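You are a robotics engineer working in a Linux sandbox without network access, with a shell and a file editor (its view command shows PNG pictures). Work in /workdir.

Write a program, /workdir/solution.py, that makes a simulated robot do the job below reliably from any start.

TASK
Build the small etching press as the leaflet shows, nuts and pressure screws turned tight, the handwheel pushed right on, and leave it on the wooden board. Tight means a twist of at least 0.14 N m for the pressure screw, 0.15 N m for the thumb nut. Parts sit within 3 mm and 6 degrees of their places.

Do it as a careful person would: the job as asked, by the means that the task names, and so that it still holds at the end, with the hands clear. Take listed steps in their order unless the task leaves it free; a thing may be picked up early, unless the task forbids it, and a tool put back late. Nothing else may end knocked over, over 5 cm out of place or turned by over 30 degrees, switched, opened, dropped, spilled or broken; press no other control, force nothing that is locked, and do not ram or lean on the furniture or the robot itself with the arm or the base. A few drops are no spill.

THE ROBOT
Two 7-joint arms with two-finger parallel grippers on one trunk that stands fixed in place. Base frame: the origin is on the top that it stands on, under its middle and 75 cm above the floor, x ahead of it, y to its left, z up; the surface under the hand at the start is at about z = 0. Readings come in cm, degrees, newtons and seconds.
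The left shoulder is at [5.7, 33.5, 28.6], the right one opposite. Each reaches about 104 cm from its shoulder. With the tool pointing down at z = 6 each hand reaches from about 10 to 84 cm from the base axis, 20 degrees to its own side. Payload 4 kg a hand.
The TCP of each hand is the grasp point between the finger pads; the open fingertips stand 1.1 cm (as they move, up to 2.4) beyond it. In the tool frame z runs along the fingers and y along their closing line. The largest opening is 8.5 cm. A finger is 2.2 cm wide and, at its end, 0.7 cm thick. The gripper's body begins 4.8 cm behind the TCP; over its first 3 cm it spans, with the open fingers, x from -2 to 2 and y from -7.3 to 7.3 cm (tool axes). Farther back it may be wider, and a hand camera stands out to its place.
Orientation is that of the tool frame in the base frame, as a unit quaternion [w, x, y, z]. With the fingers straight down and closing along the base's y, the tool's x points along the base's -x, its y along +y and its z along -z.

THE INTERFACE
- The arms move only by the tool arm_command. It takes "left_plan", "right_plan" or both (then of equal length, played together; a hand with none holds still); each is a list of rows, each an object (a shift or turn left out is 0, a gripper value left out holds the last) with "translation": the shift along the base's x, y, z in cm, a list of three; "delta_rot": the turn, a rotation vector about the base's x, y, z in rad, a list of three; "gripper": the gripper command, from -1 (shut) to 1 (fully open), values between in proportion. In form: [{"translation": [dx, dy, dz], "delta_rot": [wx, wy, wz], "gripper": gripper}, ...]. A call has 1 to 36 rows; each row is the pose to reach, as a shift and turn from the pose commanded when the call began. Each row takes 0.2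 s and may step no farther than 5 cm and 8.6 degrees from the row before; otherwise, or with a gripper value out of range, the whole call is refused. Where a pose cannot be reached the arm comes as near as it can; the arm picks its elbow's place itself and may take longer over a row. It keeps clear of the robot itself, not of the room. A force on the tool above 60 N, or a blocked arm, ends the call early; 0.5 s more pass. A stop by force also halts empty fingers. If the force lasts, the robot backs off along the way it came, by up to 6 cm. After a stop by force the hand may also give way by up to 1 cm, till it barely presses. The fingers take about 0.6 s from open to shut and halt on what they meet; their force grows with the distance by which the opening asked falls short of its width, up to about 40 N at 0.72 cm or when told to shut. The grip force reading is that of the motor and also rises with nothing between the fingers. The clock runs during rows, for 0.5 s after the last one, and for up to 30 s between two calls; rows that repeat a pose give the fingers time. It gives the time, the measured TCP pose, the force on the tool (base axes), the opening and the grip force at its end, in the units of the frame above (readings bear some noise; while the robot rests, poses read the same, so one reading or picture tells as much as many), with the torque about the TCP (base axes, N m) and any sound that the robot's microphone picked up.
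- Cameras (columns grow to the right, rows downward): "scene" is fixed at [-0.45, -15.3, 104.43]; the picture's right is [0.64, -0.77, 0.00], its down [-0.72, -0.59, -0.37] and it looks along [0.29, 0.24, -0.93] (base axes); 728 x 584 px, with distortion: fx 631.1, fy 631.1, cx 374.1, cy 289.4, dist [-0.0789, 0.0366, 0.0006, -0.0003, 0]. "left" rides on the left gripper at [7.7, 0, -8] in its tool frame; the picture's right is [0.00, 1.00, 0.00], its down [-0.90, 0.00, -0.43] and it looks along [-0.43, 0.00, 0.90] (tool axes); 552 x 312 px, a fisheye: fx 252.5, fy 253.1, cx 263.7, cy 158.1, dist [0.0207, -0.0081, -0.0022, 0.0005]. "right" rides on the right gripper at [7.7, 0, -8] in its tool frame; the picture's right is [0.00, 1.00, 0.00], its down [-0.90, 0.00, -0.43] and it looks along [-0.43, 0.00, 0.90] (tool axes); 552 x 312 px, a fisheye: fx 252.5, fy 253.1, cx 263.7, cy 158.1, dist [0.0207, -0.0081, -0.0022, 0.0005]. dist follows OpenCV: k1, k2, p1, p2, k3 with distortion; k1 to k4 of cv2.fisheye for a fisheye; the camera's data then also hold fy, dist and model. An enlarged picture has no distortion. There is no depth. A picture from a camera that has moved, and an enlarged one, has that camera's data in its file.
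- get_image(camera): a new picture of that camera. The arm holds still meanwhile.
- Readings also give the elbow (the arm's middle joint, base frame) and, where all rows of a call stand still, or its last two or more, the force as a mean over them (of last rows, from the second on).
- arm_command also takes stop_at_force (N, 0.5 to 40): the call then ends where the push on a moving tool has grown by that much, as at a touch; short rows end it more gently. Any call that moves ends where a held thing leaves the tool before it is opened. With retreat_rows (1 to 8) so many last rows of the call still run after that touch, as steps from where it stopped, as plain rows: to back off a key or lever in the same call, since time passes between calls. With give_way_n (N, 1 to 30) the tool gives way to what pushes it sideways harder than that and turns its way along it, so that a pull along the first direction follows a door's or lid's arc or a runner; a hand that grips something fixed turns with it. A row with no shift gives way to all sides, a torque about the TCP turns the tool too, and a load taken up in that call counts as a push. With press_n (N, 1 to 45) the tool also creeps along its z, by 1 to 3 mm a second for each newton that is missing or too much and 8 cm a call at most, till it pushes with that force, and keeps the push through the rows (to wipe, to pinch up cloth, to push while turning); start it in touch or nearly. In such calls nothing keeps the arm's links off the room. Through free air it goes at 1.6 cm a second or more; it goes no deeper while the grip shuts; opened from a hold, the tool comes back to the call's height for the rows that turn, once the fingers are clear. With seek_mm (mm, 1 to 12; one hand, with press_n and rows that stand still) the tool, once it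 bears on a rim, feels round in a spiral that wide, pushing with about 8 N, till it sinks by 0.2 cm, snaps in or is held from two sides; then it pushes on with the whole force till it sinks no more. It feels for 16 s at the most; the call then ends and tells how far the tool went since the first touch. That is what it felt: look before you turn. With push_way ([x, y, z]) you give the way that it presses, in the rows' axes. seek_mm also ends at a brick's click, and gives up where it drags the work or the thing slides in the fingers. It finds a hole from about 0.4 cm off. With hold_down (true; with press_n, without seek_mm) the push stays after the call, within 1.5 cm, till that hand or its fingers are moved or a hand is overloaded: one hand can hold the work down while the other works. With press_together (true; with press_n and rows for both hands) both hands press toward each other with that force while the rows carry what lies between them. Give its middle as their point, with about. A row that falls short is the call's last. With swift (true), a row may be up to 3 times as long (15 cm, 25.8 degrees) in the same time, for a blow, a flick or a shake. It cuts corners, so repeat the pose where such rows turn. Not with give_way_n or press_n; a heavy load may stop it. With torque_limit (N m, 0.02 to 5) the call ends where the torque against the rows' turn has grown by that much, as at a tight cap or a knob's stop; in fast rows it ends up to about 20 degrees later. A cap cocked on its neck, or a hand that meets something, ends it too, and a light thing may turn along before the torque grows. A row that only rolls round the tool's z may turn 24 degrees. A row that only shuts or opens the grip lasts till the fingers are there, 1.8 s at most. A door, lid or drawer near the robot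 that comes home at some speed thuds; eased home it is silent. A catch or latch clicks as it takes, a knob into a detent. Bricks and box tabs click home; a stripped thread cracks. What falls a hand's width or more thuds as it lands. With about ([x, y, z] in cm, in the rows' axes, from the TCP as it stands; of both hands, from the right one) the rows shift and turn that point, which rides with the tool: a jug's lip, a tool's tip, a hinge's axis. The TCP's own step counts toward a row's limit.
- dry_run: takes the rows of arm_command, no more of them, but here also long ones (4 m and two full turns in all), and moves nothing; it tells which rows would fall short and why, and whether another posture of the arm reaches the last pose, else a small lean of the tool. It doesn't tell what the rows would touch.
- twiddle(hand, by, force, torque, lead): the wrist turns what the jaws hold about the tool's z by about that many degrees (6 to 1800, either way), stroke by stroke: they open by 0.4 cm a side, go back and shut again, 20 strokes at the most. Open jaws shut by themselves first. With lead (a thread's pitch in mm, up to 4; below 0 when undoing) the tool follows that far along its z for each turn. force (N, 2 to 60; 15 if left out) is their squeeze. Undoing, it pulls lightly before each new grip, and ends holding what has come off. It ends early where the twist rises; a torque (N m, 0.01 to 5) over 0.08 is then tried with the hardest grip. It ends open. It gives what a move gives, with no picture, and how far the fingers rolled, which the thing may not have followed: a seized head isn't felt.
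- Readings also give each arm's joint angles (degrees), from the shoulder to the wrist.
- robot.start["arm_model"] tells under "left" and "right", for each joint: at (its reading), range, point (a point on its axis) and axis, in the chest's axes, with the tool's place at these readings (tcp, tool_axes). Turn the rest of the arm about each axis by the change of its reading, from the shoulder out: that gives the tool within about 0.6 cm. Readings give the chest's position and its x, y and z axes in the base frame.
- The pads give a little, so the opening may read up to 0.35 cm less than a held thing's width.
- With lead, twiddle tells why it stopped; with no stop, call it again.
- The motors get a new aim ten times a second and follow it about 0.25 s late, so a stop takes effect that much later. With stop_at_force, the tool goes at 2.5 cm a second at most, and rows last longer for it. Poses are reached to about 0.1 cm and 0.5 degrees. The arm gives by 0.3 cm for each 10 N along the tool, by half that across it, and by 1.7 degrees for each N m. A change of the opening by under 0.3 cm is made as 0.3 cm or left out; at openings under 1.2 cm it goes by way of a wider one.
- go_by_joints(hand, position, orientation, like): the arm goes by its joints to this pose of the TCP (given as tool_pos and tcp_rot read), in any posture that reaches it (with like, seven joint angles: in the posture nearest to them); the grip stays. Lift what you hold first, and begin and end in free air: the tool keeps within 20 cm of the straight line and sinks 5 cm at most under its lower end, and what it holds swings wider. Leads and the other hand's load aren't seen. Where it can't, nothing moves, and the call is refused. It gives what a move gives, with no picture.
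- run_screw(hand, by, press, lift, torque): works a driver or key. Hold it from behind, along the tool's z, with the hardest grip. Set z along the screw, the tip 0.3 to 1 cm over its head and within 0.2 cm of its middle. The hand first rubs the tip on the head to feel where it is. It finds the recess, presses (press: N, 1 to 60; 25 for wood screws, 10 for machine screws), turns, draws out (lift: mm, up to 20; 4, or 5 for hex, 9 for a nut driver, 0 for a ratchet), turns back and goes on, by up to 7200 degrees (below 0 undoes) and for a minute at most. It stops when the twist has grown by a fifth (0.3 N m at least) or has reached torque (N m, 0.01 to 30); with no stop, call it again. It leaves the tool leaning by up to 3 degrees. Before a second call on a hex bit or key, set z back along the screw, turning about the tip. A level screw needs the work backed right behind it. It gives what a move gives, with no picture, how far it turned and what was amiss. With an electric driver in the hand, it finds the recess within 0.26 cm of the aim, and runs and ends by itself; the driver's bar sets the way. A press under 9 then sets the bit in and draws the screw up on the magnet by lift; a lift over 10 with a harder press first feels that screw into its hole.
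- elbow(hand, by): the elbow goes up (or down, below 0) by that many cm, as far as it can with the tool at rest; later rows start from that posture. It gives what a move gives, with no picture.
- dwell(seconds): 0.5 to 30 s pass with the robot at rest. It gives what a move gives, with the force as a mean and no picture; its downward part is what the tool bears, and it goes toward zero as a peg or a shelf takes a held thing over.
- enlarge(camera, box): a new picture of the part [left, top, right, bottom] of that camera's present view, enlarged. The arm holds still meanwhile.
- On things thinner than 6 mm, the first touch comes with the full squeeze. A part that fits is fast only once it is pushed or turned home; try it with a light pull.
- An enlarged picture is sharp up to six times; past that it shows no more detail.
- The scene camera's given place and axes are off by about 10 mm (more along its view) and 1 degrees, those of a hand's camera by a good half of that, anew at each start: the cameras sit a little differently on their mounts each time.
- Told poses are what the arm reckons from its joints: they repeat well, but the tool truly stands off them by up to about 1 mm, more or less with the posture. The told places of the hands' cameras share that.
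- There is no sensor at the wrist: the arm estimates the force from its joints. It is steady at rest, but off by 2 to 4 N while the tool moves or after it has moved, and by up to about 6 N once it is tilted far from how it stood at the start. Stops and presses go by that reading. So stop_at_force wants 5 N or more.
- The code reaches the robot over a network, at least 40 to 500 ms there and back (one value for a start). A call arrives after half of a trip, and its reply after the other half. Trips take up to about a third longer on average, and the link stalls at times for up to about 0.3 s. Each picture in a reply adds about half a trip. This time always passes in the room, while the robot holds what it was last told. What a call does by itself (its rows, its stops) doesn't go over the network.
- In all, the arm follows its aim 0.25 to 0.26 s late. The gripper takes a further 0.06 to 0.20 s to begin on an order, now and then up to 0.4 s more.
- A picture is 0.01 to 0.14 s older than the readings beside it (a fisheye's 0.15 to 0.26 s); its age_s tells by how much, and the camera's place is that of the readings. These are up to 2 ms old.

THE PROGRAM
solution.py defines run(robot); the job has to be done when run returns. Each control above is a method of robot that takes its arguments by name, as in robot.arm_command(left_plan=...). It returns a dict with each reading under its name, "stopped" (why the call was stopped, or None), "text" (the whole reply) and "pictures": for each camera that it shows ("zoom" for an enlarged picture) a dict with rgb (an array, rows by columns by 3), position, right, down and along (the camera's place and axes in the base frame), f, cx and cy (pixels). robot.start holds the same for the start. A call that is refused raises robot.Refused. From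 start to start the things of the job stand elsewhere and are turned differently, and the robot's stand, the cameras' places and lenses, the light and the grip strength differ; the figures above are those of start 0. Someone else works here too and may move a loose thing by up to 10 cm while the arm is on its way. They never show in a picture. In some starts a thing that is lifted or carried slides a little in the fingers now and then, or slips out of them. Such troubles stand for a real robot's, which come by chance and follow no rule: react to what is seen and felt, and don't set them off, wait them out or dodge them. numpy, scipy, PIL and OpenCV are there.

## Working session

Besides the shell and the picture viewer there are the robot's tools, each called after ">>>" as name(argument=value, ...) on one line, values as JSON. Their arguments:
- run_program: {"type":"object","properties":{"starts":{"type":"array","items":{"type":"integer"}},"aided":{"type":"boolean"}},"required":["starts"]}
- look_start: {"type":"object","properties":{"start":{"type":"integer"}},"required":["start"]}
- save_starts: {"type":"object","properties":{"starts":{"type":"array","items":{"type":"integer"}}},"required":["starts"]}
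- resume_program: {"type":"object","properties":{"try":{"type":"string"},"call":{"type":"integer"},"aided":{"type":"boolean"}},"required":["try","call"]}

Start 0 reads:
time_s: 0.0
left_tool_pos: [45.67, 29.47, 29.59]
left_tcp_rot: [0.0, 0.0, 1.0, 0.0]
left_force: [0.0, 0.0, 0.0]
left_moment: [0.0, 0.0, 0.0]
left_opening: 8.51
left_grasp_force: 0.1
left_joint angles: [-32.6, 20.4, -51.9, 92.0, 16.5, 75.6, 158.3]
left_elbow: [17.58, 41.33, 68.2]
right_tool_pos: [43.58, -14.69, 31.71]
right_tcp_rot: [0.001, 0.0, 1.0, 0.0]
right_force: [0.0, 0.0, 0.0]
right_moment: [0.0, 0.0, 0.0]
right_opening: 8.51
right_grasp_force: 0.1
right_joint angles: [-1.9, 19.3, -39.0, 85.8, 12.3, 79.1, 142.2]
right_elbow: [19.51, -34.11, 68.38]
chest position: [-0.01, -0.01, 28.58]
chest axes: [[1.0, -0.0002, 0.0], [0.0002, 1.0, 0.0], [0.0, 0.0, 1.0]]
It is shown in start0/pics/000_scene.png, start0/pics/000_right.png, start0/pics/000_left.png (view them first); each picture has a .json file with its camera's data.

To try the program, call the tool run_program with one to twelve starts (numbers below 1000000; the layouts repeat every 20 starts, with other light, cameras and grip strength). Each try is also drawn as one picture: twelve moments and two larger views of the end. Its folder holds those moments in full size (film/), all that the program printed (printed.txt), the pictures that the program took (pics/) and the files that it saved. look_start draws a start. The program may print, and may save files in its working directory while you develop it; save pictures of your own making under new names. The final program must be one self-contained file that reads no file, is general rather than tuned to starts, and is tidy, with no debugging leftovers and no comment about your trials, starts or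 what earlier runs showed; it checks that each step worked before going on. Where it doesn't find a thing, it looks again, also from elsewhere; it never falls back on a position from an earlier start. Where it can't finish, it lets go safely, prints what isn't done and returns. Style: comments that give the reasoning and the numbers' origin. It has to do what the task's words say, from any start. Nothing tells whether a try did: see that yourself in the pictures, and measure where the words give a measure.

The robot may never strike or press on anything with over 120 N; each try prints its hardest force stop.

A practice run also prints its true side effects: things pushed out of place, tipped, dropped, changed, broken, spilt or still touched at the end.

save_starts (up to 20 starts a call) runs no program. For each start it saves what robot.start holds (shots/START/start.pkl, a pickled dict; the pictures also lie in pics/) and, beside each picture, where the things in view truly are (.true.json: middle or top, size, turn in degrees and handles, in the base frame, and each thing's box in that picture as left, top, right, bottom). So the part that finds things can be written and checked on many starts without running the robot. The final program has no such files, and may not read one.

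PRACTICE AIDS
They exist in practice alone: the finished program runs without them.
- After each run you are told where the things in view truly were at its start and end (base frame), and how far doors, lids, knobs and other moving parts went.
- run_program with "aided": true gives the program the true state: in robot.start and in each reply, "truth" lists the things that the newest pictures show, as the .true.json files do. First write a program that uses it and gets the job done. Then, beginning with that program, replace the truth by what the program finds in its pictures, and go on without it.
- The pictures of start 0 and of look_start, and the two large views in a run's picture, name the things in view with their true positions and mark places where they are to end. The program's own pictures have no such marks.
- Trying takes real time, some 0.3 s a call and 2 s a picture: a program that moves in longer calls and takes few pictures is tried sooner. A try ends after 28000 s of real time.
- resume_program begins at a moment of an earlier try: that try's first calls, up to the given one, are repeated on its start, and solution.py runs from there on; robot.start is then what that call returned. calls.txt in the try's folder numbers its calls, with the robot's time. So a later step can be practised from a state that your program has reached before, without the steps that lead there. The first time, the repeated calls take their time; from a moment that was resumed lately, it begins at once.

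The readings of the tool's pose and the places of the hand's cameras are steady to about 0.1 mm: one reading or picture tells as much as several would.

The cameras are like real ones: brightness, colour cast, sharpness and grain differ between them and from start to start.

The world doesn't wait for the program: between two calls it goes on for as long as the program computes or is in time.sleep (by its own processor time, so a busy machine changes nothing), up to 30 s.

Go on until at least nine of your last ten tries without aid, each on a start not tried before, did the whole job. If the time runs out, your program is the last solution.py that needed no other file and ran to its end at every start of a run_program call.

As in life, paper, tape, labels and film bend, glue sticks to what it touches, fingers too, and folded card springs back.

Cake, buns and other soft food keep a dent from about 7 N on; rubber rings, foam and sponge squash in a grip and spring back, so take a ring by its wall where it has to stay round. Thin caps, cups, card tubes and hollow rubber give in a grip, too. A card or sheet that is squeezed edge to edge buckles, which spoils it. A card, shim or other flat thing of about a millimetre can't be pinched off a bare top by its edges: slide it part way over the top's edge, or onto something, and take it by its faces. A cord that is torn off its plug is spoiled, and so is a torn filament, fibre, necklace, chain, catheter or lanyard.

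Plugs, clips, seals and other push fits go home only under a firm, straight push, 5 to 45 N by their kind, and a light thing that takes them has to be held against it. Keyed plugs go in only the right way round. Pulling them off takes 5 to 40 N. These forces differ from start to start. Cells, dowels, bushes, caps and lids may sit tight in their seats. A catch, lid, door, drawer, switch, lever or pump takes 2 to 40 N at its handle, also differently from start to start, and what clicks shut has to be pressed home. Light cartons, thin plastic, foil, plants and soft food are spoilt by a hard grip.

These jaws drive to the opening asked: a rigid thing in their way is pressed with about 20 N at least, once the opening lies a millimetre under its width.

```bash
cd /workdir; ls -laR . | head -50; cat start0/pics/*.json; nproc; free -g; python3 -c "import cv2, scipy, numpy; print(cv2.__version__, scipy.__version__, numpy.__version__)"; pip list 2>/dev/null
```

```text
.:
total 16
drwxr-xr-x  4 agent agent 4096 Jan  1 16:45 .
drwxr-xr-x 22 root  root  4096 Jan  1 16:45 ..
drwxr-xr-x  2 agent agent 4096 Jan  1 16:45 pics
drwxr-xr-x  3 agent agent 4096 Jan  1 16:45 start0

./pics:
total 8
drwxr-xr-x 2 agent agent 4096 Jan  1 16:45 .
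drwxr-xr-x 4 agent agent 4096 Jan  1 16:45 ..

./start0:
total 12
drwxr-xr-x 3 agent agent 4096 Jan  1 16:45 .
drwxr-xr-x 4 agent agent 4096 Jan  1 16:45 ..
drwxr-xr-x 2 agent agent 4096 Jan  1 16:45 pics

./start0/pics:
total 1192
drwxr-xr-x 2 agent agent   4096 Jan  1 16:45 .
drwxr-xr-x 3 agent agent   4096 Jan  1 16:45 ..
-rw-r--r-- 1 agent agent    270 Jan  1  1970 000_left.json
-rw-r--r-- 1 agent agent 295259 Jan  1  1970 000_left.png
-rw-r--r-- 1 agent agent    268 Jan  1  1970 000_right.json
-rw-r--r-- 1 agent agent 270124 Jan  1  1970 000_right.png
-rw-r--r-- 1 agent agent    274 Jan  1  1970 000_scene.json
-rw-r--r-- 1 agent agent 627970 Jan  1  1970 000_scene.png
{"position": [38.03, 29.42, 37.61], "right": [-0.0019, 1.0, -0.0001], "down": [0.9021, 0.0017, 0.4314], "along": [0.4314, 0.0008, -0.9021], "f": 252.5, "cx": 263.7, "cy": 158.1, "fy": 253.1, "dist": [0.0207, -0.0081, -0.0022, 0.0005], "model": "fisheye", "age_s": 0.255}{"position": [35.87, -14.71, 39.63], "right": [-0.0018, 1.0, 0.0006], "down": [0.9014, 0.0013, 0.433], "along": [0.433, 0.0014, -0.9014], "f": 252.5, "cx": 263.7, "cy": 158.1, "fy": 253.1, "dist": [0.0207, -0.0081, -0.0022, 0.0005], "model": "fisheye", "age_s": 0.182}{"position": [-0.45, -15.3, 104.43], "right": [0.6378, -0.7702, 0.0], "down": [-0.7152, -0.5923, -0.371], "along": [0.2857, 0.2366, -0.9286], "f": 631.1, "cx": 374.1, "cy": 289.4, "fy": 631.1, "dist": [-0.0789, 0.0366, 0.0006, -0.0003, 0], "model": "radial", "age_s": 0.076}2
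               total        used        free      shared  buff/cache   available
Mem:               3           0           3           0           0           3
Swap:              0           0           0
4.12.0 1.16.1 2.3.5
```

View /workdir/start0/pics/000_scene.png

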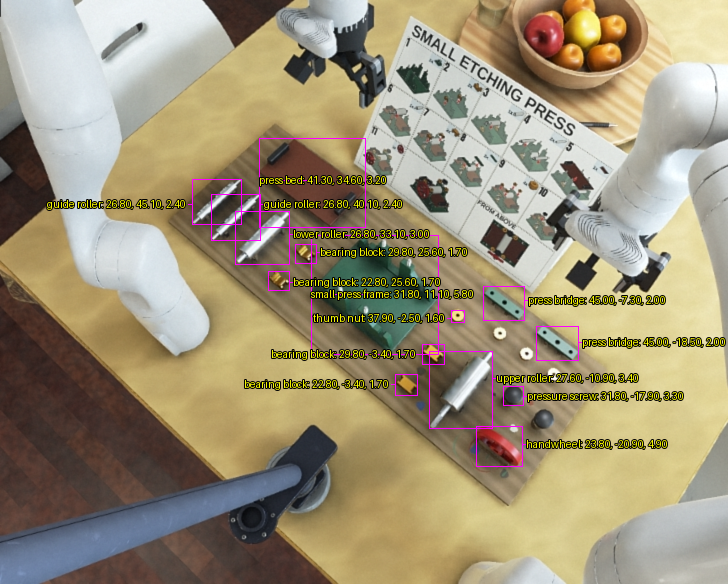

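View /workdir/start0/pics/000_right.png

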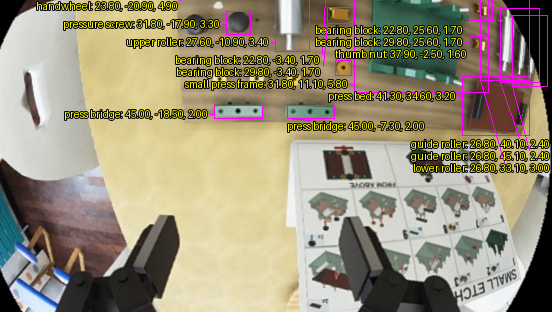

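View /workdir/start0/pics/000_left.png

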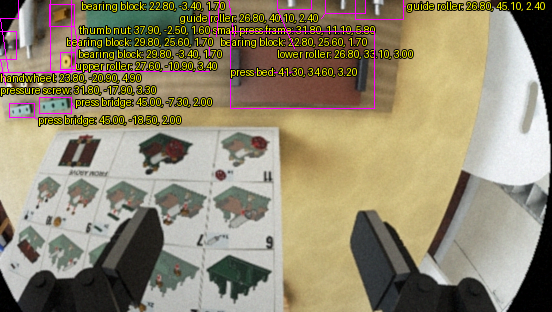

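>>> save_starts(starts=[0,1,2,3,4,5,6,7,8,9,10,11,12,13,14,15,16,17,18,19])

```text
shots/0: start.pkl, pics/000_scene.true.json, pics/000_right.true.json, pics/000_left.true.json
shots/1: start.pkl, pics/000_scene.true.json, pics/000_right.true.json, pics/000_left.true.json
shots/2: start.pkl, pics/000_scene.true.json, pics/000_right.true.json, pics/000_left.true.json
shots/3: start.pkl, pics/000_scene.true.json, pics/000_right.true.json, pics/000_left.true.json
shots/4: start.pkl, pics/000_scene.true.json, pics/000_right.true.json, pics/000_left.true.json
shots/5: start.pkl, pics/000_scene.true.json, pics/000_right.true.json, pics/000_left.true.json
shots/6: start.pkl, pics/000_scene.true.json, pics/000_right.true.json, pics/000_left.true.json
shots/7: start.pkl, pics/000_scene.true.json, pics/000_right.true.json, pics/000_left.true.json
shots/8: start.pkl, pics/000_scene.true.json, pics/000_right.true.json, pics/000_left.true.json
shots/9: start.pkl, pics/000_scene.true.json, pics/000_right.true.json, pics/000_left.true.json
shots/10: start.pkl, pics/000_scene.true.json, pics/000_right.true.json, pics/000_left.true.json
shots/11: start.pkl, pics/000_scene.true.json, pics/000_right.true.json, pics/000_left.true.json
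shots/12: start.pkl, pics/000_scene.true.json, pics/000_right.true.json, pics/000_left.true.json
shots/13: start.pkl, pics/000_scene.true.json, pics/000_right.true.json, pics/000_left.true.json
shots/14: start.pkl, pics/000_scene.true.json, pics/000_right.true.json, pics/000_left.true.json
shots/15: start.pkl, pics/000_scene.true.json, pics/000_right.true.json, pics/000_left.true.json
shots/16: start.pkl, pics/000_scene.true.json, pics/000_right.true.json, pics/000_left.true.json
shots/17: start.pkl, pics/000_scene.true.json, pics/000_right.true.json, pics/000_left.true.json
shots/18: start.pkl, pics/000_scene.true.json, pics/000_right.true.json, pics/000_left.true.json
shots/19: start.pkl, pics/000_scene.true.json, pics/000_right.true.json, pics/000_left.true.json
```

```bash
cd /workdir; ls -la shots/0 shots/0/pics; cat shots/0/pics/000_scene.true.json; python3 -c "
import pickle
d=pickle.load(open('shots/0/start.pkl','rb'))
for k,v in d.items():
    if k=='pictures':
        for c,p in v.items(): print(c,{a:(b if a!='rgb' else b.shape) for a,b in p.items()})
    else: print(k,repr(v))
"
```

```text
shots/0:
total 2272
drwxr-xr-x  3 agent agent    4096 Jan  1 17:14 .
drwxr-xr-x 22 agent agent    4096 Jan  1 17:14 ..
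drwxr-xr-x  2 agent agent    4096 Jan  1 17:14 pics
-rw-r--r--  1 agent agent 2313725 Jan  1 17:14 start.pkl

shots/0/pics:
total 1184
drwxr-xr-x 2 agent agent   4096 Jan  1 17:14 .
drwxr-xr-x 3 agent agent   4096 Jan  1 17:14 ..
-rw-r--r-- 1 agent agent    270 Jan  1  1970 000_left.json
-rw-r--r-- 1 agent agent 287932 Jan  1  1970 000_left.png
-rw-r--r-- 1 agent agent   2498 Jan  1  1970 000_left.true.json
-rw-r--r-- 1 agent agent    268 Jan  1  1970 000_right.json
-rw-r--r-- 1 agent agent 254950 Jan  1  1970 000_right.png
-rw-r--r-- 1 agent agent   2513 Jan  1  1970 000_right.true.json
-rw-r--r-- 1 agent agent    274 Jan  1  1970 000_scene.json
-rw-r--r-- 1 agent agent 629774 Jan  1  1970 000_scene.png
-rw-r--r-- 1 agent agent   2534 Jan  1  1970 000_scene.true.json
{"time_s": 0.0, "things": [{"name": "small press frame", "centre": [31.8, 11.1, 5.8], "size": [18.0, 13.2, 9.7], "yaw": -90.0, "tilt": 0, "foot_top_z": [0.9, 10.6], "box": [311, 235, 438, 354]}, {"name": "wooden board", "top": [32.8, 11.1, 0.0], "size": [82.0, 30.0], "yaw": -90.0}, {"name": "bearing block", "centre": [22.8, 25.6, 1.7], "size": [3.2, 1.6, 1.6], "yaw": -90.0, "tilt": 0, "foot_top_z": [0.9, 2.5], "box": [268, 271, 289, 290]}, {"name": "bearing block", "centre": [22.8, -3.4, 1.7], "size": [3.2, 1.6, 1.6], "yaw": 90.0, "tilt": 180, "foot_top_z": [0.9, 2.5], "box": [395, 374, 417, 395]}, {"name": "guide roller", "centre": [26.8, 40.1, 2.4], "size": [1.6, 1.6, 12.0], "yaw": -90.0, "tilt": 90, "foot_top_z": [1.5, 3.3], "box": [211, 194, 260, 240]}, {"name": "bearing block", "centre": [29.8, 25.6, 1.7], "size": [3.2, 1.6, 1.6], "yaw": -90.0, "tilt": 0, "foot_top_z": [0.9, 2.5], "box": [295, 244, 316, 263]}, {"name": "bearing block", "centre": [29.8, -3.4, 1.7], "size": [3.2, 1.6, 1.6], "yaw": 90.0,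 "tilt": 180, "foot_top_z": [0.9, 2.5], "box": [422, 344, 444, 364]}, {"name": "guide roller", "centre": [26.8, 45.1, 2.4], "size": [1.6, 1.6, 12.0], "yaw": -90.0, "tilt": 90, "foot_top_z": [1.5, 3.3], "box": [192, 179, 241, 224]}, {"name": "lower roller", "centre": [26.8, 33.1, 3.0], "size": [2.8, 2.8, 12.8], "yaw": -90.0, "tilt": 90, "foot_top_z": [1.6, 4.4], "box": [235, 211, 289, 264]}, {"name": "upper roller", "centre": [27.6, -10.9, 3.4], "size": [3.6, 3.6, 16.0], "yaw": -90.0, "tilt": 90, "foot_top_z": [1.6, 5.2], "box": [429, 351, 492, 428]}, {"name": "press bed", "centre": [41.3, 34.6, 3.2], "size": [18.0, 9.8, 2.2], "yaw": -90.0, "tilt": 0, "foot_top_z": [2.1, 4.3], "box": [259, 138, 365, 227]}, {"name": "handwheel", "centre": [23.8, -20.9, 4.9], "size": [8.0, 7.9, 1.8], "yaw": -90.0, "tilt": 90, "foot_top_z": [1.0, 8.9], "box": [476, 426, 522, 466]}, {"name": "press bridge", "centre": [45.0, -7.3, 2.0], "size": [7.4, 1.8, 0.8], "yaw": -90.0, "tilt": 0, "foot_top_z": [1.6, 2.4], "box": [483, 286, 524, 320]}, {"name": "press bridge", "centre": [45.0, -18.5, 2.0], "size": [7.4, 1.8, 0.8], "yaw": -90.0, "tilt": 0, "foot_top_z": [1.6, 2.4], "box": [536, 326, 578, 360]}, {"name": "pressure screw", "centre": [31.8, -17.9, 3.3], "size": [3.0, 3.0, 4.7], "yaw": -90.0, "tilt": 0, "foot_top_z": [0.9, 5.6], "box": [503, 386, 523, 405]}, {"name": "thumb nut", "centre": [37.9, -2.5, 1.6], "size": [2.1, 2.1, 1.3], "yaw": 1.0, "tilt": 0, "foot_top_z": [0.9, 2.2], "box": [451, 310, 464, 322]}]}stopped None
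text 'time_s: 0.0\nleft_tool_pos: [45.67, 29.47, 29.59]\nleft_tcp_rot: [0.0, 0.0, 1.0, 0.0]\nleft_force: [0.0, 0.0, 0.0]\nleft_moment: [0.0, 0.0, 0.0]\nleft_opening: 8.51\nleft_grasp_force: 0.1\nleft_joint angles: [-32.6, 20.4, -51.9, 92.0, 16.5, 75.6, 158.3]\nleft_elbow: [17.58, 41.33, 68.2]\nright_tool_pos: [43.58, -14.69, 31.71]\nright_tcp_rot: [0.001, 0.0, 1.0, 0.0]\nright_force: [0.0, 0.0, 0.0]\nright_moment: [0.0, 0.0, 0.0]\nright_opening: 8.51\nright_grasp_force: 0.1\nright_joint angles: [-1.9, 19.3, -39.0, 85.8, 12.3, 79.1, 142.2]\nright_elbow: [19.51, -34.11, 68.38]\nchest position: [-0.01, -0.01, 28.58]\nchest axes: [[1.0, -0.0002, 0.0], [0.0002, 1.0, 0.0], [0.0, 0.0, 1.0]]'
time_s 0.0
left_tool_pos [45.67, 29.47, 29.59]
left_tcp_rot [0.0, 0.0, 1.0, 0.0]
left_force [0.0, 0.0, 0.0]
left_moment [0.0, 0.0, 0.0]
left_opening 8.51
left_grasp_force 0.1
left_joint angles [-32.6, 20.4, -51.9, 92.0, 16.5, 75.6, 158.3]
left_elbow [17.58, 41.33, 68.2]
right_tool_pos [43.58, -14.69, 31.71]
right_tcp_rot [0.001, 0.0, 1.0, 0.0]
right_force [0.0, 0.0, 0.0]
right_moment [0.0, 0.0, 0.0]
right_opening 8.51
right_grasp_force 0.1
right_joint angles [-1.9, 19.3, -39.0, 85.8, 12.3, 79.1, 142.2]
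right_elbow [19.51, -34.11, 68.38]
chest position [-0.01, -0.01, 28.58]
chest axes [[1.0, -0.0002, 0.0], [0.0002, 1.0, 0.0], [0.0, 0.0, 1.0]]
scene {'position': array([ -0.45, -15.3 , 104.43]), 'right': array([ 0.6378, -0.7702,  0.    ]), 'down': array([-0.7152, -0.5923, -0.371 ]), 'along': array([ 0.2857,  0.2366, -0.9286]), 'f': 631.1, 'cx': 374.1, 'cy': 289.4, 'fy': 631.1, 'dist': array([-0.0789,  0.0366,  0.0006, -0.0003,  0.    ]), 'model': 'radial', 'age_s': 0.076, 'rgb': (584, 728, 3)}
right {'position': array([ 35.87, -14.71,  39.63]), 'right': array([-1.8e-03,  1.0e+00,  6.0e-04]), 'down': array([0.9014, 0.0013, 0.433 ]), 'along': array([ 0.433 ,  0.0014, -0.9014]), 'f': 252.5, 'cx': 263.7, 'cy': 158.1, 'fy': 253.1, 'dist': array([ 0.0207, -0.0081, -0.0022,  0.0005]), 'model': 'fisheye', 'age_s': 0.182, 'rgb': (312, 552, 3)}
left {'position': array([38.03, 29.42, 37.61]), 'right': array([-1.9e-03,  1.0e+00, -1.0e-04]), 'down': array([0.9021, 0.0017, 0.4314]), 'along': array([ 4.314e-01,  8.000e-04, -9.021e-01]), 'f': 252.5, 'cx': 263.7, 'cy': 158.1, 'fy': 253.1, 'dist': array([ 0.0207, -0.0081, -0.0022,  0.0005]), 'model': 'fisheye', 'age_s': 0.255, 'rgb': (312, 552, 3)}
arm_model {'left': {'at': [-32.64, 20.45, -51.89, 92.04, 16.46, 75.57, 158.35], 'range': [[-175.0, 175.0], [-126.0, 126.0], [-175.0, 175.0], [2.0, 145.0], [-175.0, 175.0], [-117.0, 117.0], [-175.0, 175.0]], 'point': [[6.0, 33.0, -12.83], [5.71, 33.45, 0.0], [11.56, 37.95, 19.72], [17.56, 41.33, 39.6], [36.14, 33.3, 34.59], [45.67, 29.5, 31.96], [45.67, 29.47, 15.21]], 'axis': [[0.0, 0.0, -1.0], [-0.5393, 0.8421, 0.0], [0.2942, 0.1884, 0.937], [0.288, 0.9173, -0.2749], [0.9002, -0.3573, -0.2489], [0.3688, 0.9295, -0.0005], [0.0001, -0.0006, -1.0]], 'slides': [False, False, False, False, False, False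, False], 'tcp': [45.67, 29.47, 1.01], 'tool_axes': [[-1.0, -0.0003, -0.0001], [-0.0003, 1.0, -0.0006], [0.0001, -0.0006, -1.0]]}, 'right': {'at': [-1.95, 19.32, -39.03, 85.83, 12.31, 79.09, 142.22], 'range': [[-175.0, 175.0], [-126.0, 126.0], [-175.0, 175.0], [2.0, 145.0], [-175.0, 175.0], [-117.0, 117.0], [-175.0, 175.0]], 'point': [[6.0, -33.0, -12.83], [5.98, -33.54, 0.0], [12.92, -34.41, 19.86], [19.51, -34.14, 39.84], [35.32, -21.08, 36.06], [43.53, -14.69, 34.08], [43.56, -14.68, 17.33]], 'axis': [[0.0, 0.0, 1.0], [0.034, 0.9994, 0.0], [-0.3306, 0.0112, -0.9437], [-0.5675, 0.7966, 0.2083], [-0.7761, -0.602, 0.1877], [-0.6131, 0.79, -0.0012], [-0.002, 0.0, 1.0]], 'slides': [False, False, False, False, False, False, False], 'tcp': [43.59, -14.68, 3.13], 'tool_axes': [[-1.0, -0.0006, -0.002], [-0.0006, 1.0, 0.0], [0.002, 0.0, -1.0]]}}
```

```bash
cd /workdir; python3 -c "
import json,glob
for s in range(20):
    d=json.load(open(f'shots/{s}/pics/000_scene.true.json'))
    c=json.load(open(f'shots/{s}/pics/000_scene.json'))
    print('---',s,c['position'],c['along'],c['f'])
    for t in sorted(d['things'],key=lambda t:t['name']):
        print('  ',t['name'],t.get('centre',t.get('top')),t['size'],t['yaw'],t.get('tilt'))
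" | head -150
python3 -c "
from PIL import Image
ims=[Image.open(f'/workdir/shots/{s}/pics/000_scene.png') for s in range(20)]
for k in range(0,20,4):
    W=Image.new('RGB',(728*2,584*2))
    for i in range(4): W.paste(ims[k+i],((i%2)*728,(i//2)*584))
    W.save(f'/tmp/sc{k//4}.png')
"
```

```text
--- 0 [-0.45, -15.3, 104.43] [0.2857, 0.2366, -0.9286] 631.1
   bearing block [22.8, 25.6, 1.7] [3.2, 1.6, 1.6] -90.0 0
   bearing block [22.8, -3.4, 1.7] [3.2, 1.6, 1.6] 90.0 180
   bearing block [29.8, 25.6, 1.7] [3.2, 1.6, 1.6] -90.0 0
   bearing block [29.8, -3.4, 1.7] [3.2, 1.6, 1.6] 90.0 180
   guide roller [26.8, 40.1, 2.4] [1.6, 1.6, 12.0] -90.0 90
   guide roller [26.8, 45.1, 2.4] [1.6, 1.6, 12.0] -90.0 90
   handwheel [23.8, -20.9, 4.9] [8.0, 7.9, 1.8] -90.0 90
   lower roller [26.8, 33.1, 3.0] [2.8, 2.8, 12.8] -90.0 90
   press bed [41.3, 34.6, 3.2] [18.0, 9.8, 2.2] -90.0 0
   press bridge [45.0, -7.3, 2.0] [7.4, 1.8, 0.8] -90.0 0
   press bridge [45.0, -18.5, 2.0] [7.4, 1.8, 0.8] -90.0 0
   pressure screw [31.8, -17.9, 3.3] [3.0, 3.0, 4.7] -90.0 0
   small press frame [31.8, 11.1, 5.8] [18.0, 13.2, 9.7] -90.0 0
   thumb nut [37.9, -2.5, 1.6] [2.1, 2.1, 1.3] 1.0 0
   upper roller [27.6, -10.9, 3.4] [3.6, 3.6, 16.0] -90.0 90
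   wooden board [32.8, 11.1, 0.0] [82.0, 30.0] -90.0 None
--- 1 [2.31, 2.22, 108.82] [0.2098, -0.0523, -0.9763] 568.1
   bearing block [17.8, 15.6, 1.7] [3.2, 1.6, 1.6] -90.0 0
   bearing block [17.8, -13.4, 1.7] [3.2, 1.6, 1.6] 90.0 180
   bearing block [24.8, 15.6, 1.7] [3.2, 1.6, 1.6] -90.0 0
   bearing block [24.8, -13.4, 1.7] [3.2, 1.6, 1.6] 90.0 180
   guide roller [21.8, 30.1, 2.4] [1.6, 1.6, 12.0] -90.0 90
   guide roller [21.8, 35.1, 2.4] [1.6, 1.6, 12.0] -90.0 90
   handwheel [18.8, -30.9, 4.9] [8.0, 7.9, 1.8] -90.0 90
   lower roller [21.8, 23.1, 3.0] [2.8, 2.8, 12.8] -90.0 90
   press bed [36.3, 24.6, 3.2] [18.0, 9.8, 2.2] -90.0 0
   press bridge [40.0, -17.3, 2.0] [7.4, 1.8, 0.8] -90.0 0
   press bridge [40.0, -28.5, 2.0] [7.4, 1.8, 0.8] -90.0 0
   pressure screw [26.8, -27.9, 3.3] [3.0, 3.0, 4.7] -90.0 0
   small press frame [26.8, 1.1, 5.8] [18.0, 13.2, 9.7] -90.0 0
   thumb nut [33.6, -12.3, 1.6] [2.1, 2.1, 1.3] 33.0 0
   upper roller [22.6, -20.9, 3.4] [3.6, 3.6, 16.0] -90.0 90
   wooden board [27.8, 1.1, 0.0] [82.0, 30.0] -90.0 None
--- 2 [-1.89, -4.23, 107.57] [0.2539, 0.0291, -0.9668] 708.5
   bearing block [17.8, 15.6, 1.7] [3.2, 1.6, 1.6] -90.0 0
   bearing block [17.8, -13.4, 1.7] [3.2, 1.6, 1.6] 90.0 180
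   bearing block [24.8, 15.6, 1.7] [3.2, 1.6, 1.6] -90.0 0
   bearing block [24.8, -13.4, 1.7] [3.2, 1.6, 1.6] 90.0 180
   guide roller [21.8, 30.1, 2.4] [1.6, 1.6, 12.0] -90.0 90
   guide roller [21.8, 35.1, 2.4] [1.6, 1.6, 12.0] -90.0 90
   handwheel [18.8, -30.9, 4.9] [8.0, 7.9, 1.8] -90.0 90
   lower roller [21.8, 23.1, 3.0] [2.8, 2.8, 12.8] -90.0 90
   press bed [36.3, 24.6, 3.2] [18.0, 9.8, 2.2] -90.0 0
   press bridge [40.0, -17.3, 2.0] [7.4, 1.8, 0.8] -90.0 0
   press bridge [40.0, -28.5, 2.0] [7.4, 1.8, 0.8] -90.0 0
   pressure screw [26.8, -27.9, 3.3] [3.0, 3.0, 4.7] -90.0 0
   small press frame [26.8, 1.1, 5.8] [18.0, 13.2, 9.7] -90.0 0
   thumb nut [41.1, -10.5, 1.6] [2.1, 2.1, 1.3] 174.0 0
   upper roller [22.6, -20.9, 3.4] [3.6, 3.6, 16.0] -90.0 90
   wooden board [27.8, 1.1, 0.0] [82.0, 30.0] -90.0 None
--- 3 [-1.04, -10.81, 107.41] [0.3012, 0.1065, -0.9476] 695.4
   bearing block [22.8, 15.6, 1.7] [3.2, 1.6, 1.6] -90.0 0
   bearing block [22.8, -13.4, 1.7] [3.2, 1.6, 1.6] 90.0 180
   bearing block [34.3, -13.6, 1.7] [3.2, 1.6, 1.6] 180.0 0
   bearing block [29.8, -13.4, 1.7] [3.2, 1.6, 1.6] 90.0 180
   guide roller [26.8, 30.1, 2.4] [1.6, 1.6, 12.0] -90.0 90
   guide roller [26.8, 35.1, 2.4] [1.6, 1.6, 12.0] -90.0 90
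   handwheel [23.8, -30.9, 4.9] [8.0, 7.9, 1.8] -90.0 90
   lower roller [26.8, 23.1, 3.0] [2.8, 2.8, 12.8] -90.0 90
   press bed [41.3, 24.6, 3.2] [18.0, 9.8, 2.2] -90.0 0
   press bridge [45.0, -17.3, 2.0] [7.4, 1.8, 0.8] -90.0 0
   press bridge [45.0, -28.5, 2.0] [7.4, 1.8, 0.8] -90.0 0
   pressure screw [31.8, -27.9, 3.3] [3.0, 3.0, 4.7] -90.0 0
   small press frame [31.8, 1.1, 5.8] [18.0, 13.2, 9.7] -90.0 0
   thumb nut [40.0, -14.4, 1.6] [2.1, 2.1, 1.3] -90.0 0
   upper roller [27.6, -20.9, 3.4] [3.6, 3.6, 16.0] -90.0 90
   wooden board [32.8, 1.1, 0.0] [82.0, 30.0] -90.0 None
--- 4 [-26.65, -101.43, 81.7] [0.4914, 0.687, -0.5353] 725.4
   bearing block [22.8, 10.6, 1.7] [3.2, 1.6, 1.6] -90.0 0
   bearing block [22.8, -18.4, 1.7] [3.2, 1.6, 1.6] 90.0 180
   bearing block [29.8, 10.6, 1.7] [3.2, 1.6, 1.6] -90.0 0
   bearing block [29.8, -18.4, 1.7] [3.2, 1.6, 1.6] 90.0 180
   guide roller [26.8, 25.1, 2.4] [1.6, 1.6, 12.0] -90.0 90
   guide roller [26.8, 30.1, 2.4] [1.6, 1.6, 12.0] -90.0 90
   handwheel [23.8, -35.9, 4.9] [8.0, 7.9, 1.8] -90.0 90
   lower roller [26.8, 18.1, 3.0] [2.8, 2.8, 12.8] -90.0 90
   press bed [41.3, 19.6, 3.2] [18.0, 9.8, 2.2] -90.0 0
   press bridge [45.0, -22.3, 2.0] [7.4, 1.8, 0.8] -90.0 0
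   press bridge [45.0, -33.5, 2.0] [7.4, 1.8, 0.8] -90.0 0
   pressure screw [31.8, -32.9, 3.3] [3.0, 3.0, 4.7] -90.0 0
   small press frame [31.8, -3.9, 5.8] [18.0, 13.2, 9.7] -90.0 0
   thumb nut [47.0, -16.1, 1.6] [2.1, 2.1, 1.3] 102.0 0
   upper roller [27.6, -25.9, 3.4] [3.6, 3.6, 16.0] -90.0 90
   wooden board [32.8, -3.9, 0.0] [82.0, 30.0] -90.0 None
--- 5 [-1.86, 2.97, 107.91] [0.2907, 0.0352, -0.9562] 715.0
   bearing block [22.8, 20.6, 1.7] [3.2, 1.6, 1.6] -90.0 0
   bearing block [22.8, -8.4, 1.7] [3.2, 1.6, 1.6] 90.0 180
   bearing block [29.8, 20.6, 1.7] [3.2, 1.6, 1.6] -90.0 0
   bearing block [29.8, -8.4, 1.7] [3.2, 1.6, 1.6] 90.0 180
   guide roller [26.8, 35.1, 2.4] [1.6, 1.6, 12.0] -90.0 90
   guide roller [26.8, 40.1, 2.4] [1.6, 1.6, 12.0] -90.0 90
   handwheel [23.8, -25.9, 4.9] [8.0, 7.9, 1.8] -90.0 90
   lower roller [26.8, 28.1, 3.0] [2.8, 2.8, 12.8] -90.0 90
   press bed [41.3, 29.6, 3.2] [18.0, 9.8, 2.2] -90.0 0
   press bridge [45.0, -12.3, 2.0] [7.4, 1.8, 0.8] -90.0 0
   press bridge [45.0, -23.5, 2.0] [7.4, 1.8, 0.8] -90.0 0
   pressure screw [31.8, -22.9, 3.3] [3.0, 3.0, 4.7] -90.0 0
   small press frame [31.8, 6.1, 5.8] [18.0, 13.2, 9.7] -90.0 0
   thumb nut [42.5, -5.1, 1.6] [2.1, 2.1, 1.3] 119.0 0
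   upper roller [27.6, -15.9, 3.4] [3.6, 3.6, 16.0] -90.0 90
   wooden board [32.8, 6.1, 0.0] [82.0, 30.0] -90.0 None
--- 6 [0.27, 5.27, 108.54] [0.2463, 0.0149, -0.9691] 725.2
   bearing block [22.8, 20.6, 1.7] [3.2, 1.6, 1.6] -90.0 0
   bearing block [22.8, -8.4, 1.7] [3.2, 1.6, 1.6] 90.0 180
   bearing block [29.8, 20.6, 1.7] [3.2, 1.6, 1.6] -90.0 0
   bearing block [29.8, -8.4, 1.7] [3.2, 1.6, 1.6] 90.0 180
   guide roller [26.8, 35.1, 2.4] [1.6, 1.6, 12.0] -90.0 90
   guide roller [26.8, 40.1, 2.4] [1.6, 1.6, 12.0] -90.0 90
   handwheel [23.8, -25.9, 4.9] [8.0, 7.9, 1.8] -90.0 90
   lower roller [26.8, 28.1, 3.0] [2.8, 2.8, 12.8] -90.0 90
   press bed [41.3, 29.6, 3.2] [18.0, 9.8, 2.2] -90.0 0
   press bridge [45.0, -12.3, 2.0] [7.4, 1.8, 0.8] -90.0 0
   press bridge [45.0, -23.5, 2.0] [7.4, 1.8, 0.8] -90.0 0
   pressure screw [31.8, -22.9, 3.3] [3.0, 3.0, 4.7] -90.0 0
   small press frame [31.8, 6.1, 5.8] [18.0, 13.2, 9.7] -90.0 0
   thumb nut [40.5, -5.6, 1.6] [2.1, 2.1, 1.3] -112.0 0
   upper roller [27.6, -15.9, 3.4] [3.6, 3.6, 16.0] -90.0 90
   wooden board [32.8, 6.1, 0.0] [82.0, 30.0] -90.0 None
--- 7 [-11.39, 23.44, 103.81] [0.3543, -0.1546, -0.9223] 693.5
   bearing block [22.8, 25.6, 1.7] [3.2, 1.6, 1.6] -90.0 0
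   bearing block [22.8, -3.4, 1.7] [3.2, 1.6, 1.6] 90.0 180
   bearing block [29.8, 25.6, 1.7] [3.2, 1.6, 1.6] -90.0 0
   bearing block [29.8, -3.4, 1.7] [3.2, 1.6, 1.6] 90.0 180
   guide roller [26.8, 40.1, 2.4] [1.6, 1.6, 12.0] -90.0 90
   guide roller [26.8, 45.1, 2.4] [1.6, 1.6, 12.0] -90.0 90
   handwheel [23.8, -20.9, 4.9] [8.0, 7.9, 1.8] -90.0 90
   lower roller [26.8, 33.1, 3.0] [2.8, 2.8, 12.8] -90.0 90
   press bed [41.3, 34.6, 3.2] [18.0, 9.8, 2.2] -90.0 0
   press bridge [45.0, -7.3, 2.0] [7.4, 1.8, 0.8] -90.0 0
   press bridge [45.0, -18.5, 2.0] [7.4, 1.8, 0.8] -90.0 0
   pressure screw [31.8, -17.9, 3.3] [3.0, 3.0, 4.7] -90.0 0
   small press frame [31.8, 11.1, 5.8] [18.0, 13.2, 9.7] -90.0 0
   thumb nut [35.1, -1.5, 1.6] [2.1, 2.1, 1.3] 30.0 0
   upper roller [27.6, -10.9, 3.4] [3.6, 3.6, 16.0] -90.0 90
   wooden board [32.8, 11.1, 0.0] [82.0, 30.0] -90.0 None
--- 8 [3.23, -2.49, 108.86] [0.2365, 0.0695, -0.9691] 693.4
   bearing block [22.8, 20.6, 1.7] [3.2, 1.6, 1.6] -90.0 0
   bearing block [22.8, -8.4, 1.7] [3.2, 1.6, 1.6] 90.0 180
   bearing block [29.8, 20.6, 1.7] [3.2, 1.6, 1.6] -90.0 0
   bearing block [29.8, -8.4, 1.7] [3.2, 1.6, 1.6] 90.0 180
   guide roller [26.8, 35.1, 2.4] [1.6, 1.6, 12.0] -90.0 90
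   guide roller [26.8, 40.1, 2.4] [1.6, 1.6, 12.0] -90.0 90
   handwheel [23.8, -25.9, 4.9] [8.0, 7.9, 1.8] -90.0 90
   lower roller [26.8, 28.1, 3.0] [2.8, 2.8, 12.8] -90.0 90
   press bed [41.3, 29.6, 3.2] [18.0, 9.8, 2.2] -90.0 0
   press bridge [45.0, -12.3, 2.0] [7.4, 1.8, 0.8] -90.0 0
   press bridge [45.0, -23.5, 2.0] [7.4, 1.8, 0.8] -90.0 0
   pressure screw [31.8, -22.9, 3.3] [3.0, 3.0, 4.7] -90.0 0
   small press frame [31.8, 6.1, 5.8] [18.0, 13.2, 9.7] -90.0 0Exception ignored on flushing sys.stdout:
BrokenPipeError: [Errno 32] Broken pipe
```

View /tmp/sc0.png

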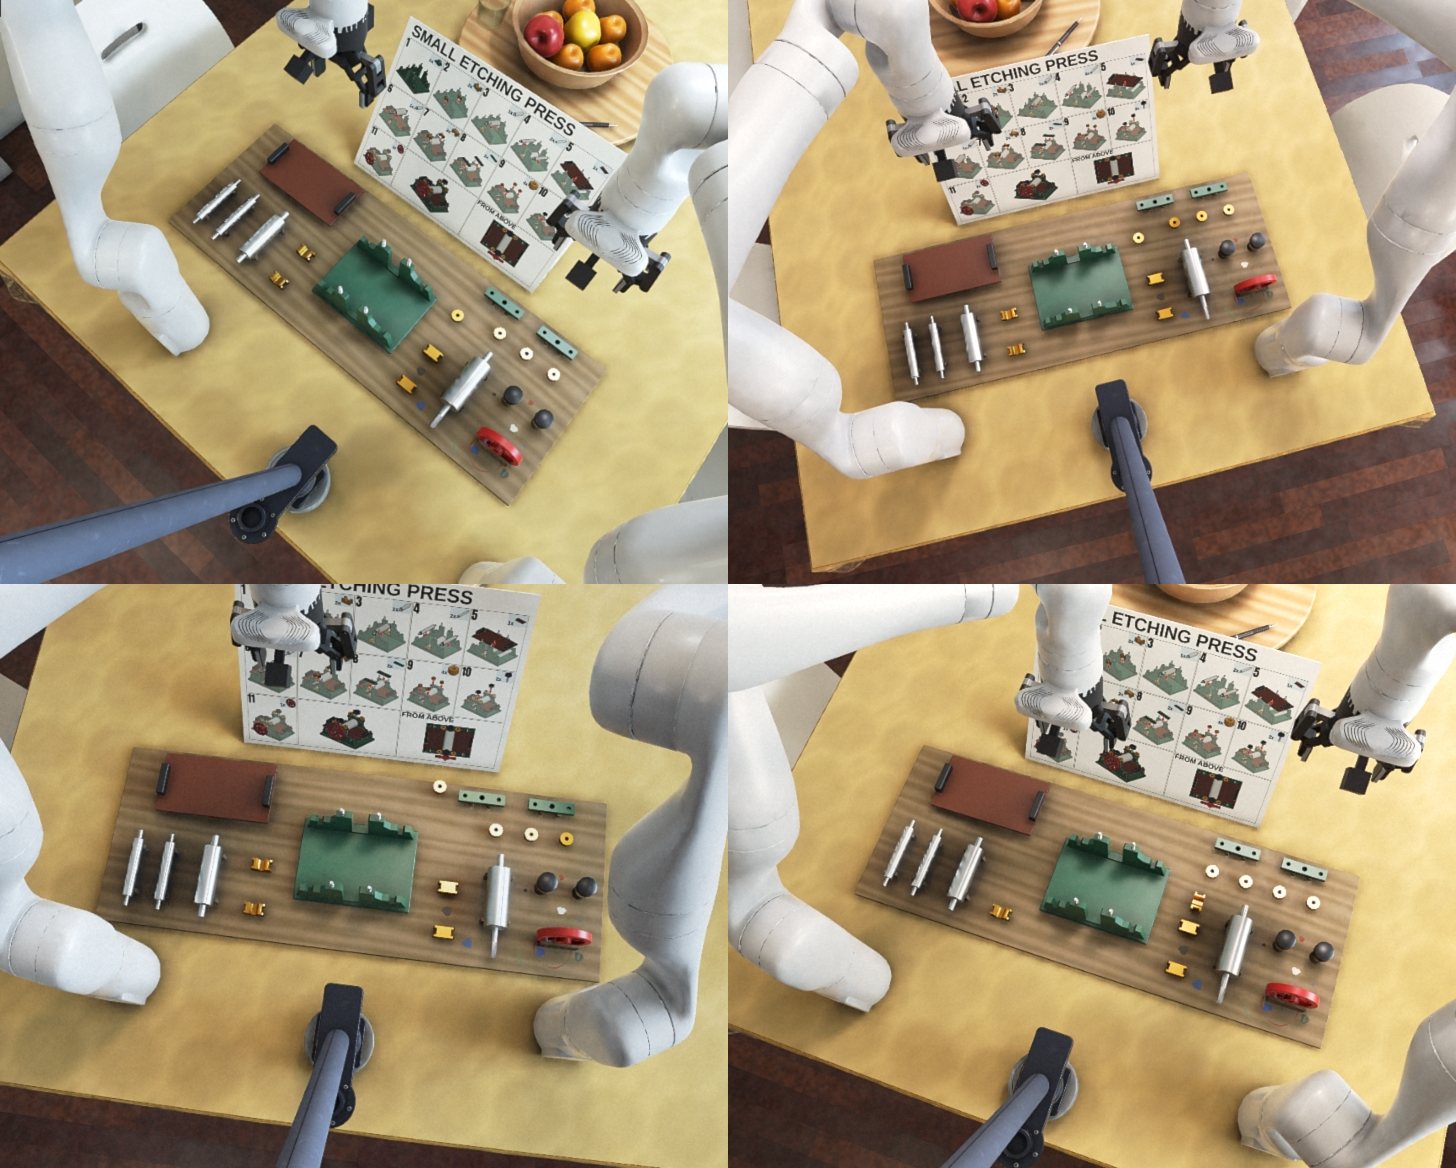

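```bash
cd /workdir; python3 -c "
import json,glob
import numpy as np
base=None
for s in range(20):
    d=json.load(open(f'shots/{s}/pics/000_scene.true.json'))
    c=json.load(open(f'shots/{s}/pics/000_scene.json'))
    b=[t for t in d['things'] if t['name']=='wooden board'][0]
    print('---',s,c['position'],c['f'],'board',b['top'],b['yaw'], len(d['things']))
    rel=set()
    for t in d['things']:
        if t is b: continue
        rel.add((t['name'],round(t['centre'][0]-b['top'][0],1),round(t['centre'][1]-b['top'][1],1),t['centre'][2],t['yaw'],t['tilt']))
    if base is None: base=rel; print(sorted(rel))
    print('    ',sorted(rel-base), 'missing',[r[:3] for r in base-rel if r[0]!='thumb nut'])
"
```

```text
--- 0 [-0.45, -15.3, 104.43] 631.1 board [32.8, 11.1, 0.0] -90.0 16
[('bearing block', -10.0, -14.5, 1.7, 90.0, 180), ('bearing block', -10.0, 14.5, 1.7, -90.0, 0), ('bearing block', -3.0, -14.5, 1.7, 90.0, 180), ('bearing block', -3.0, 14.5, 1.7, -90.0, 0), ('guide roller', -6.0, 29.0, 2.4, -90.0, 90), ('guide roller', -6.0, 34.0, 2.4, -90.0, 90), ('handwheel', -9.0, -32.0, 4.9, -90.0, 90), ('lower roller', -6.0, 22.0, 3.0, -90.0, 90), ('press bed', 8.5, 23.5, 3.2, -90.0, 0), ('press bridge', 12.2, -29.6, 2.0, -90.0, 0), ('press bridge', 12.2, -18.4, 2.0, -90.0, 0), ('pressure screw', -1.0, -29.0, 3.3, -90.0, 0), ('small press frame', -1.0, 0.0, 5.8, -90.0, 0), ('thumb nut', 5.1, -13.6, 1.6, 1.0, 0), ('upper roller', -5.2, -22.0, 3.4, -90.0, 90)]
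     [] missing []
--- 1 [2.31, 2.22, 108.82] 568.1 board [27.8, 1.1, 0.0] -90.0 16
     [('thumb nut', 5.8, -13.4, 1.6, 33.0, 0)] missing []
--- 2 [-1.89, -4.23, 107.57] 708.5 board [27.8, 1.1, 0.0] -90.0 16
     [('thumb nut', 13.3, -11.6, 1.6, 174.0, 0)] missing []
--- 3 [-1.04, -10.81, 107.41] 695.4 board [32.8, 1.1, 0.0] -90.0 16
     [('bearing block', 1.5, -14.7, 1.7, 180.0, 0), ('thumb nut', 7.2, -15.5, 1.6, -90.0, 0)] missing [('bearing block', -3.0, 14.5)]
--- 4 [-26.65, -101.43, 81.7] 725.4 board [32.8, -3.9, 0.0] -90.0 16
     [('thumb nut', 14.2, -12.2, 1.6, 102.0, 0)] missing []
--- 5 [-1.86, 2.97, 107.91] 715.0 board [32.8, 6.1, 0.0] -90.0 16
     [('thumb nut', 9.7, -11.2, 1.6, 119.0, 0)] missing []
--- 6 [0.27, 5.27, 108.54] 725.2 board [32.8, 6.1, 0.0] -90.0 16
     [('thumb nut', 7.7, -11.7, 1.6, -112.0, 0)] missing []
--- 7 [-11.39, 23.44, 103.81] 693.5 board [32.8, 11.1, 0.0] -90.0 16
     [('thumb nut', 2.3, -12.6, 1.6, 30.0, 0)] missing []
--- 8 [3.23, -2.49, 108.86] 693.4 board [32.8, 6.1, 0.0] -90.0 16
     [('thumb nut', 4.1, -13.1, 1.6, 104.0, 0)] missing []
--- 9 [-9.14, 3.91, 105.44] 690.3 board [27.8, 16.1, 0.0] -90.0 16
     [('thumb nut', 5.8, -12.5, 1.6, 143.0, 0)] missing []
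--- 10 [-6.23, -0.49, 105.05] 725.4 board [32.8, 16.1, 0.0] -90.0 16
     [('bearing block', 10.8, -4.7, 1.7, 130.0, 0), ('thumb nut', 8.5, -11.6, 1.6, -51.0, 0)] missing [('bearing block', -3.0, 14.5)]
--- 11 [-2.88, 2.26, 107.58] 712.6 board [32.8, 6.1, 0.0] -90.0 16
     [('bearing block', 12.1, -10.0, 1.7, -91.0, 0), ('thumb nut', 7.2, -15.5, 1.6, -90.0, 0)] missing [('bearing block', -3.0, 14.5)]
--- 12 [2.86, -12.58, 108.16] 695.9 board [32.8, 1.1, 0.0] -90.0 16
     [('thumb nut', 7.2, -15.5, 1.6, -90.0, 0)] missing []
--- 13 [2.42, 0.57, 109.07] 725.4 board [32.8, 1.1, 0.0] -90.0 16
     [('bearing block', 12.2, -6.5, 1.7, -20.0, 0), ('thumb nut', 13.9, -11.6, 1.6, -67.0, 0)] missing [('bearing block', -3.0, 14.5)]
--- 14 [-1.52, 3.53, 106.28] 681.7 board [32.8, -3.9, 0.0] -90.0 16
     [('thumb nut', 7.2, -15.5, 1.6, -90.0, 0)] missing []
--- 15 [-2.9, -12.39, 105.67] 682.4 board [32.8, 6.1, 0.0] -90.0 16
     [('thumb nut', 7.2, -15.5, 1.6, -90.0, 0)] missing []
--- 16 [6.05, -2.31, 108.76] 658.8 board [32.8, 6.1, 0.0] -90.0 16
     [('thumb nut', 7.2, -15.5, 1.6, -90.0, 0)] missing []
--- 17 [6.05, 7.94, 109.77] 693.9 board [32.8, 6.1, 0.0] -90.0 16
     [('thumb nut', 7.2, -15.5, 1.6, -90.0, 0)] missing []
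--- 18 [-4.73, 17.81, 106.33] 640.4 board [32.8, 6.1, 0.0] -90.0 16
     [('thumb nut', 7.2, -15.5, 1.6, -90.0, 0)] missing []
--- 19 [-12.08, 13.13, 103.79] 669.3 board [32.8, 6.1, 0.0] -90.0 16
     [('thumb nut', 7.2, -15.5, 1.6, -90.0, 0)] missing []
```

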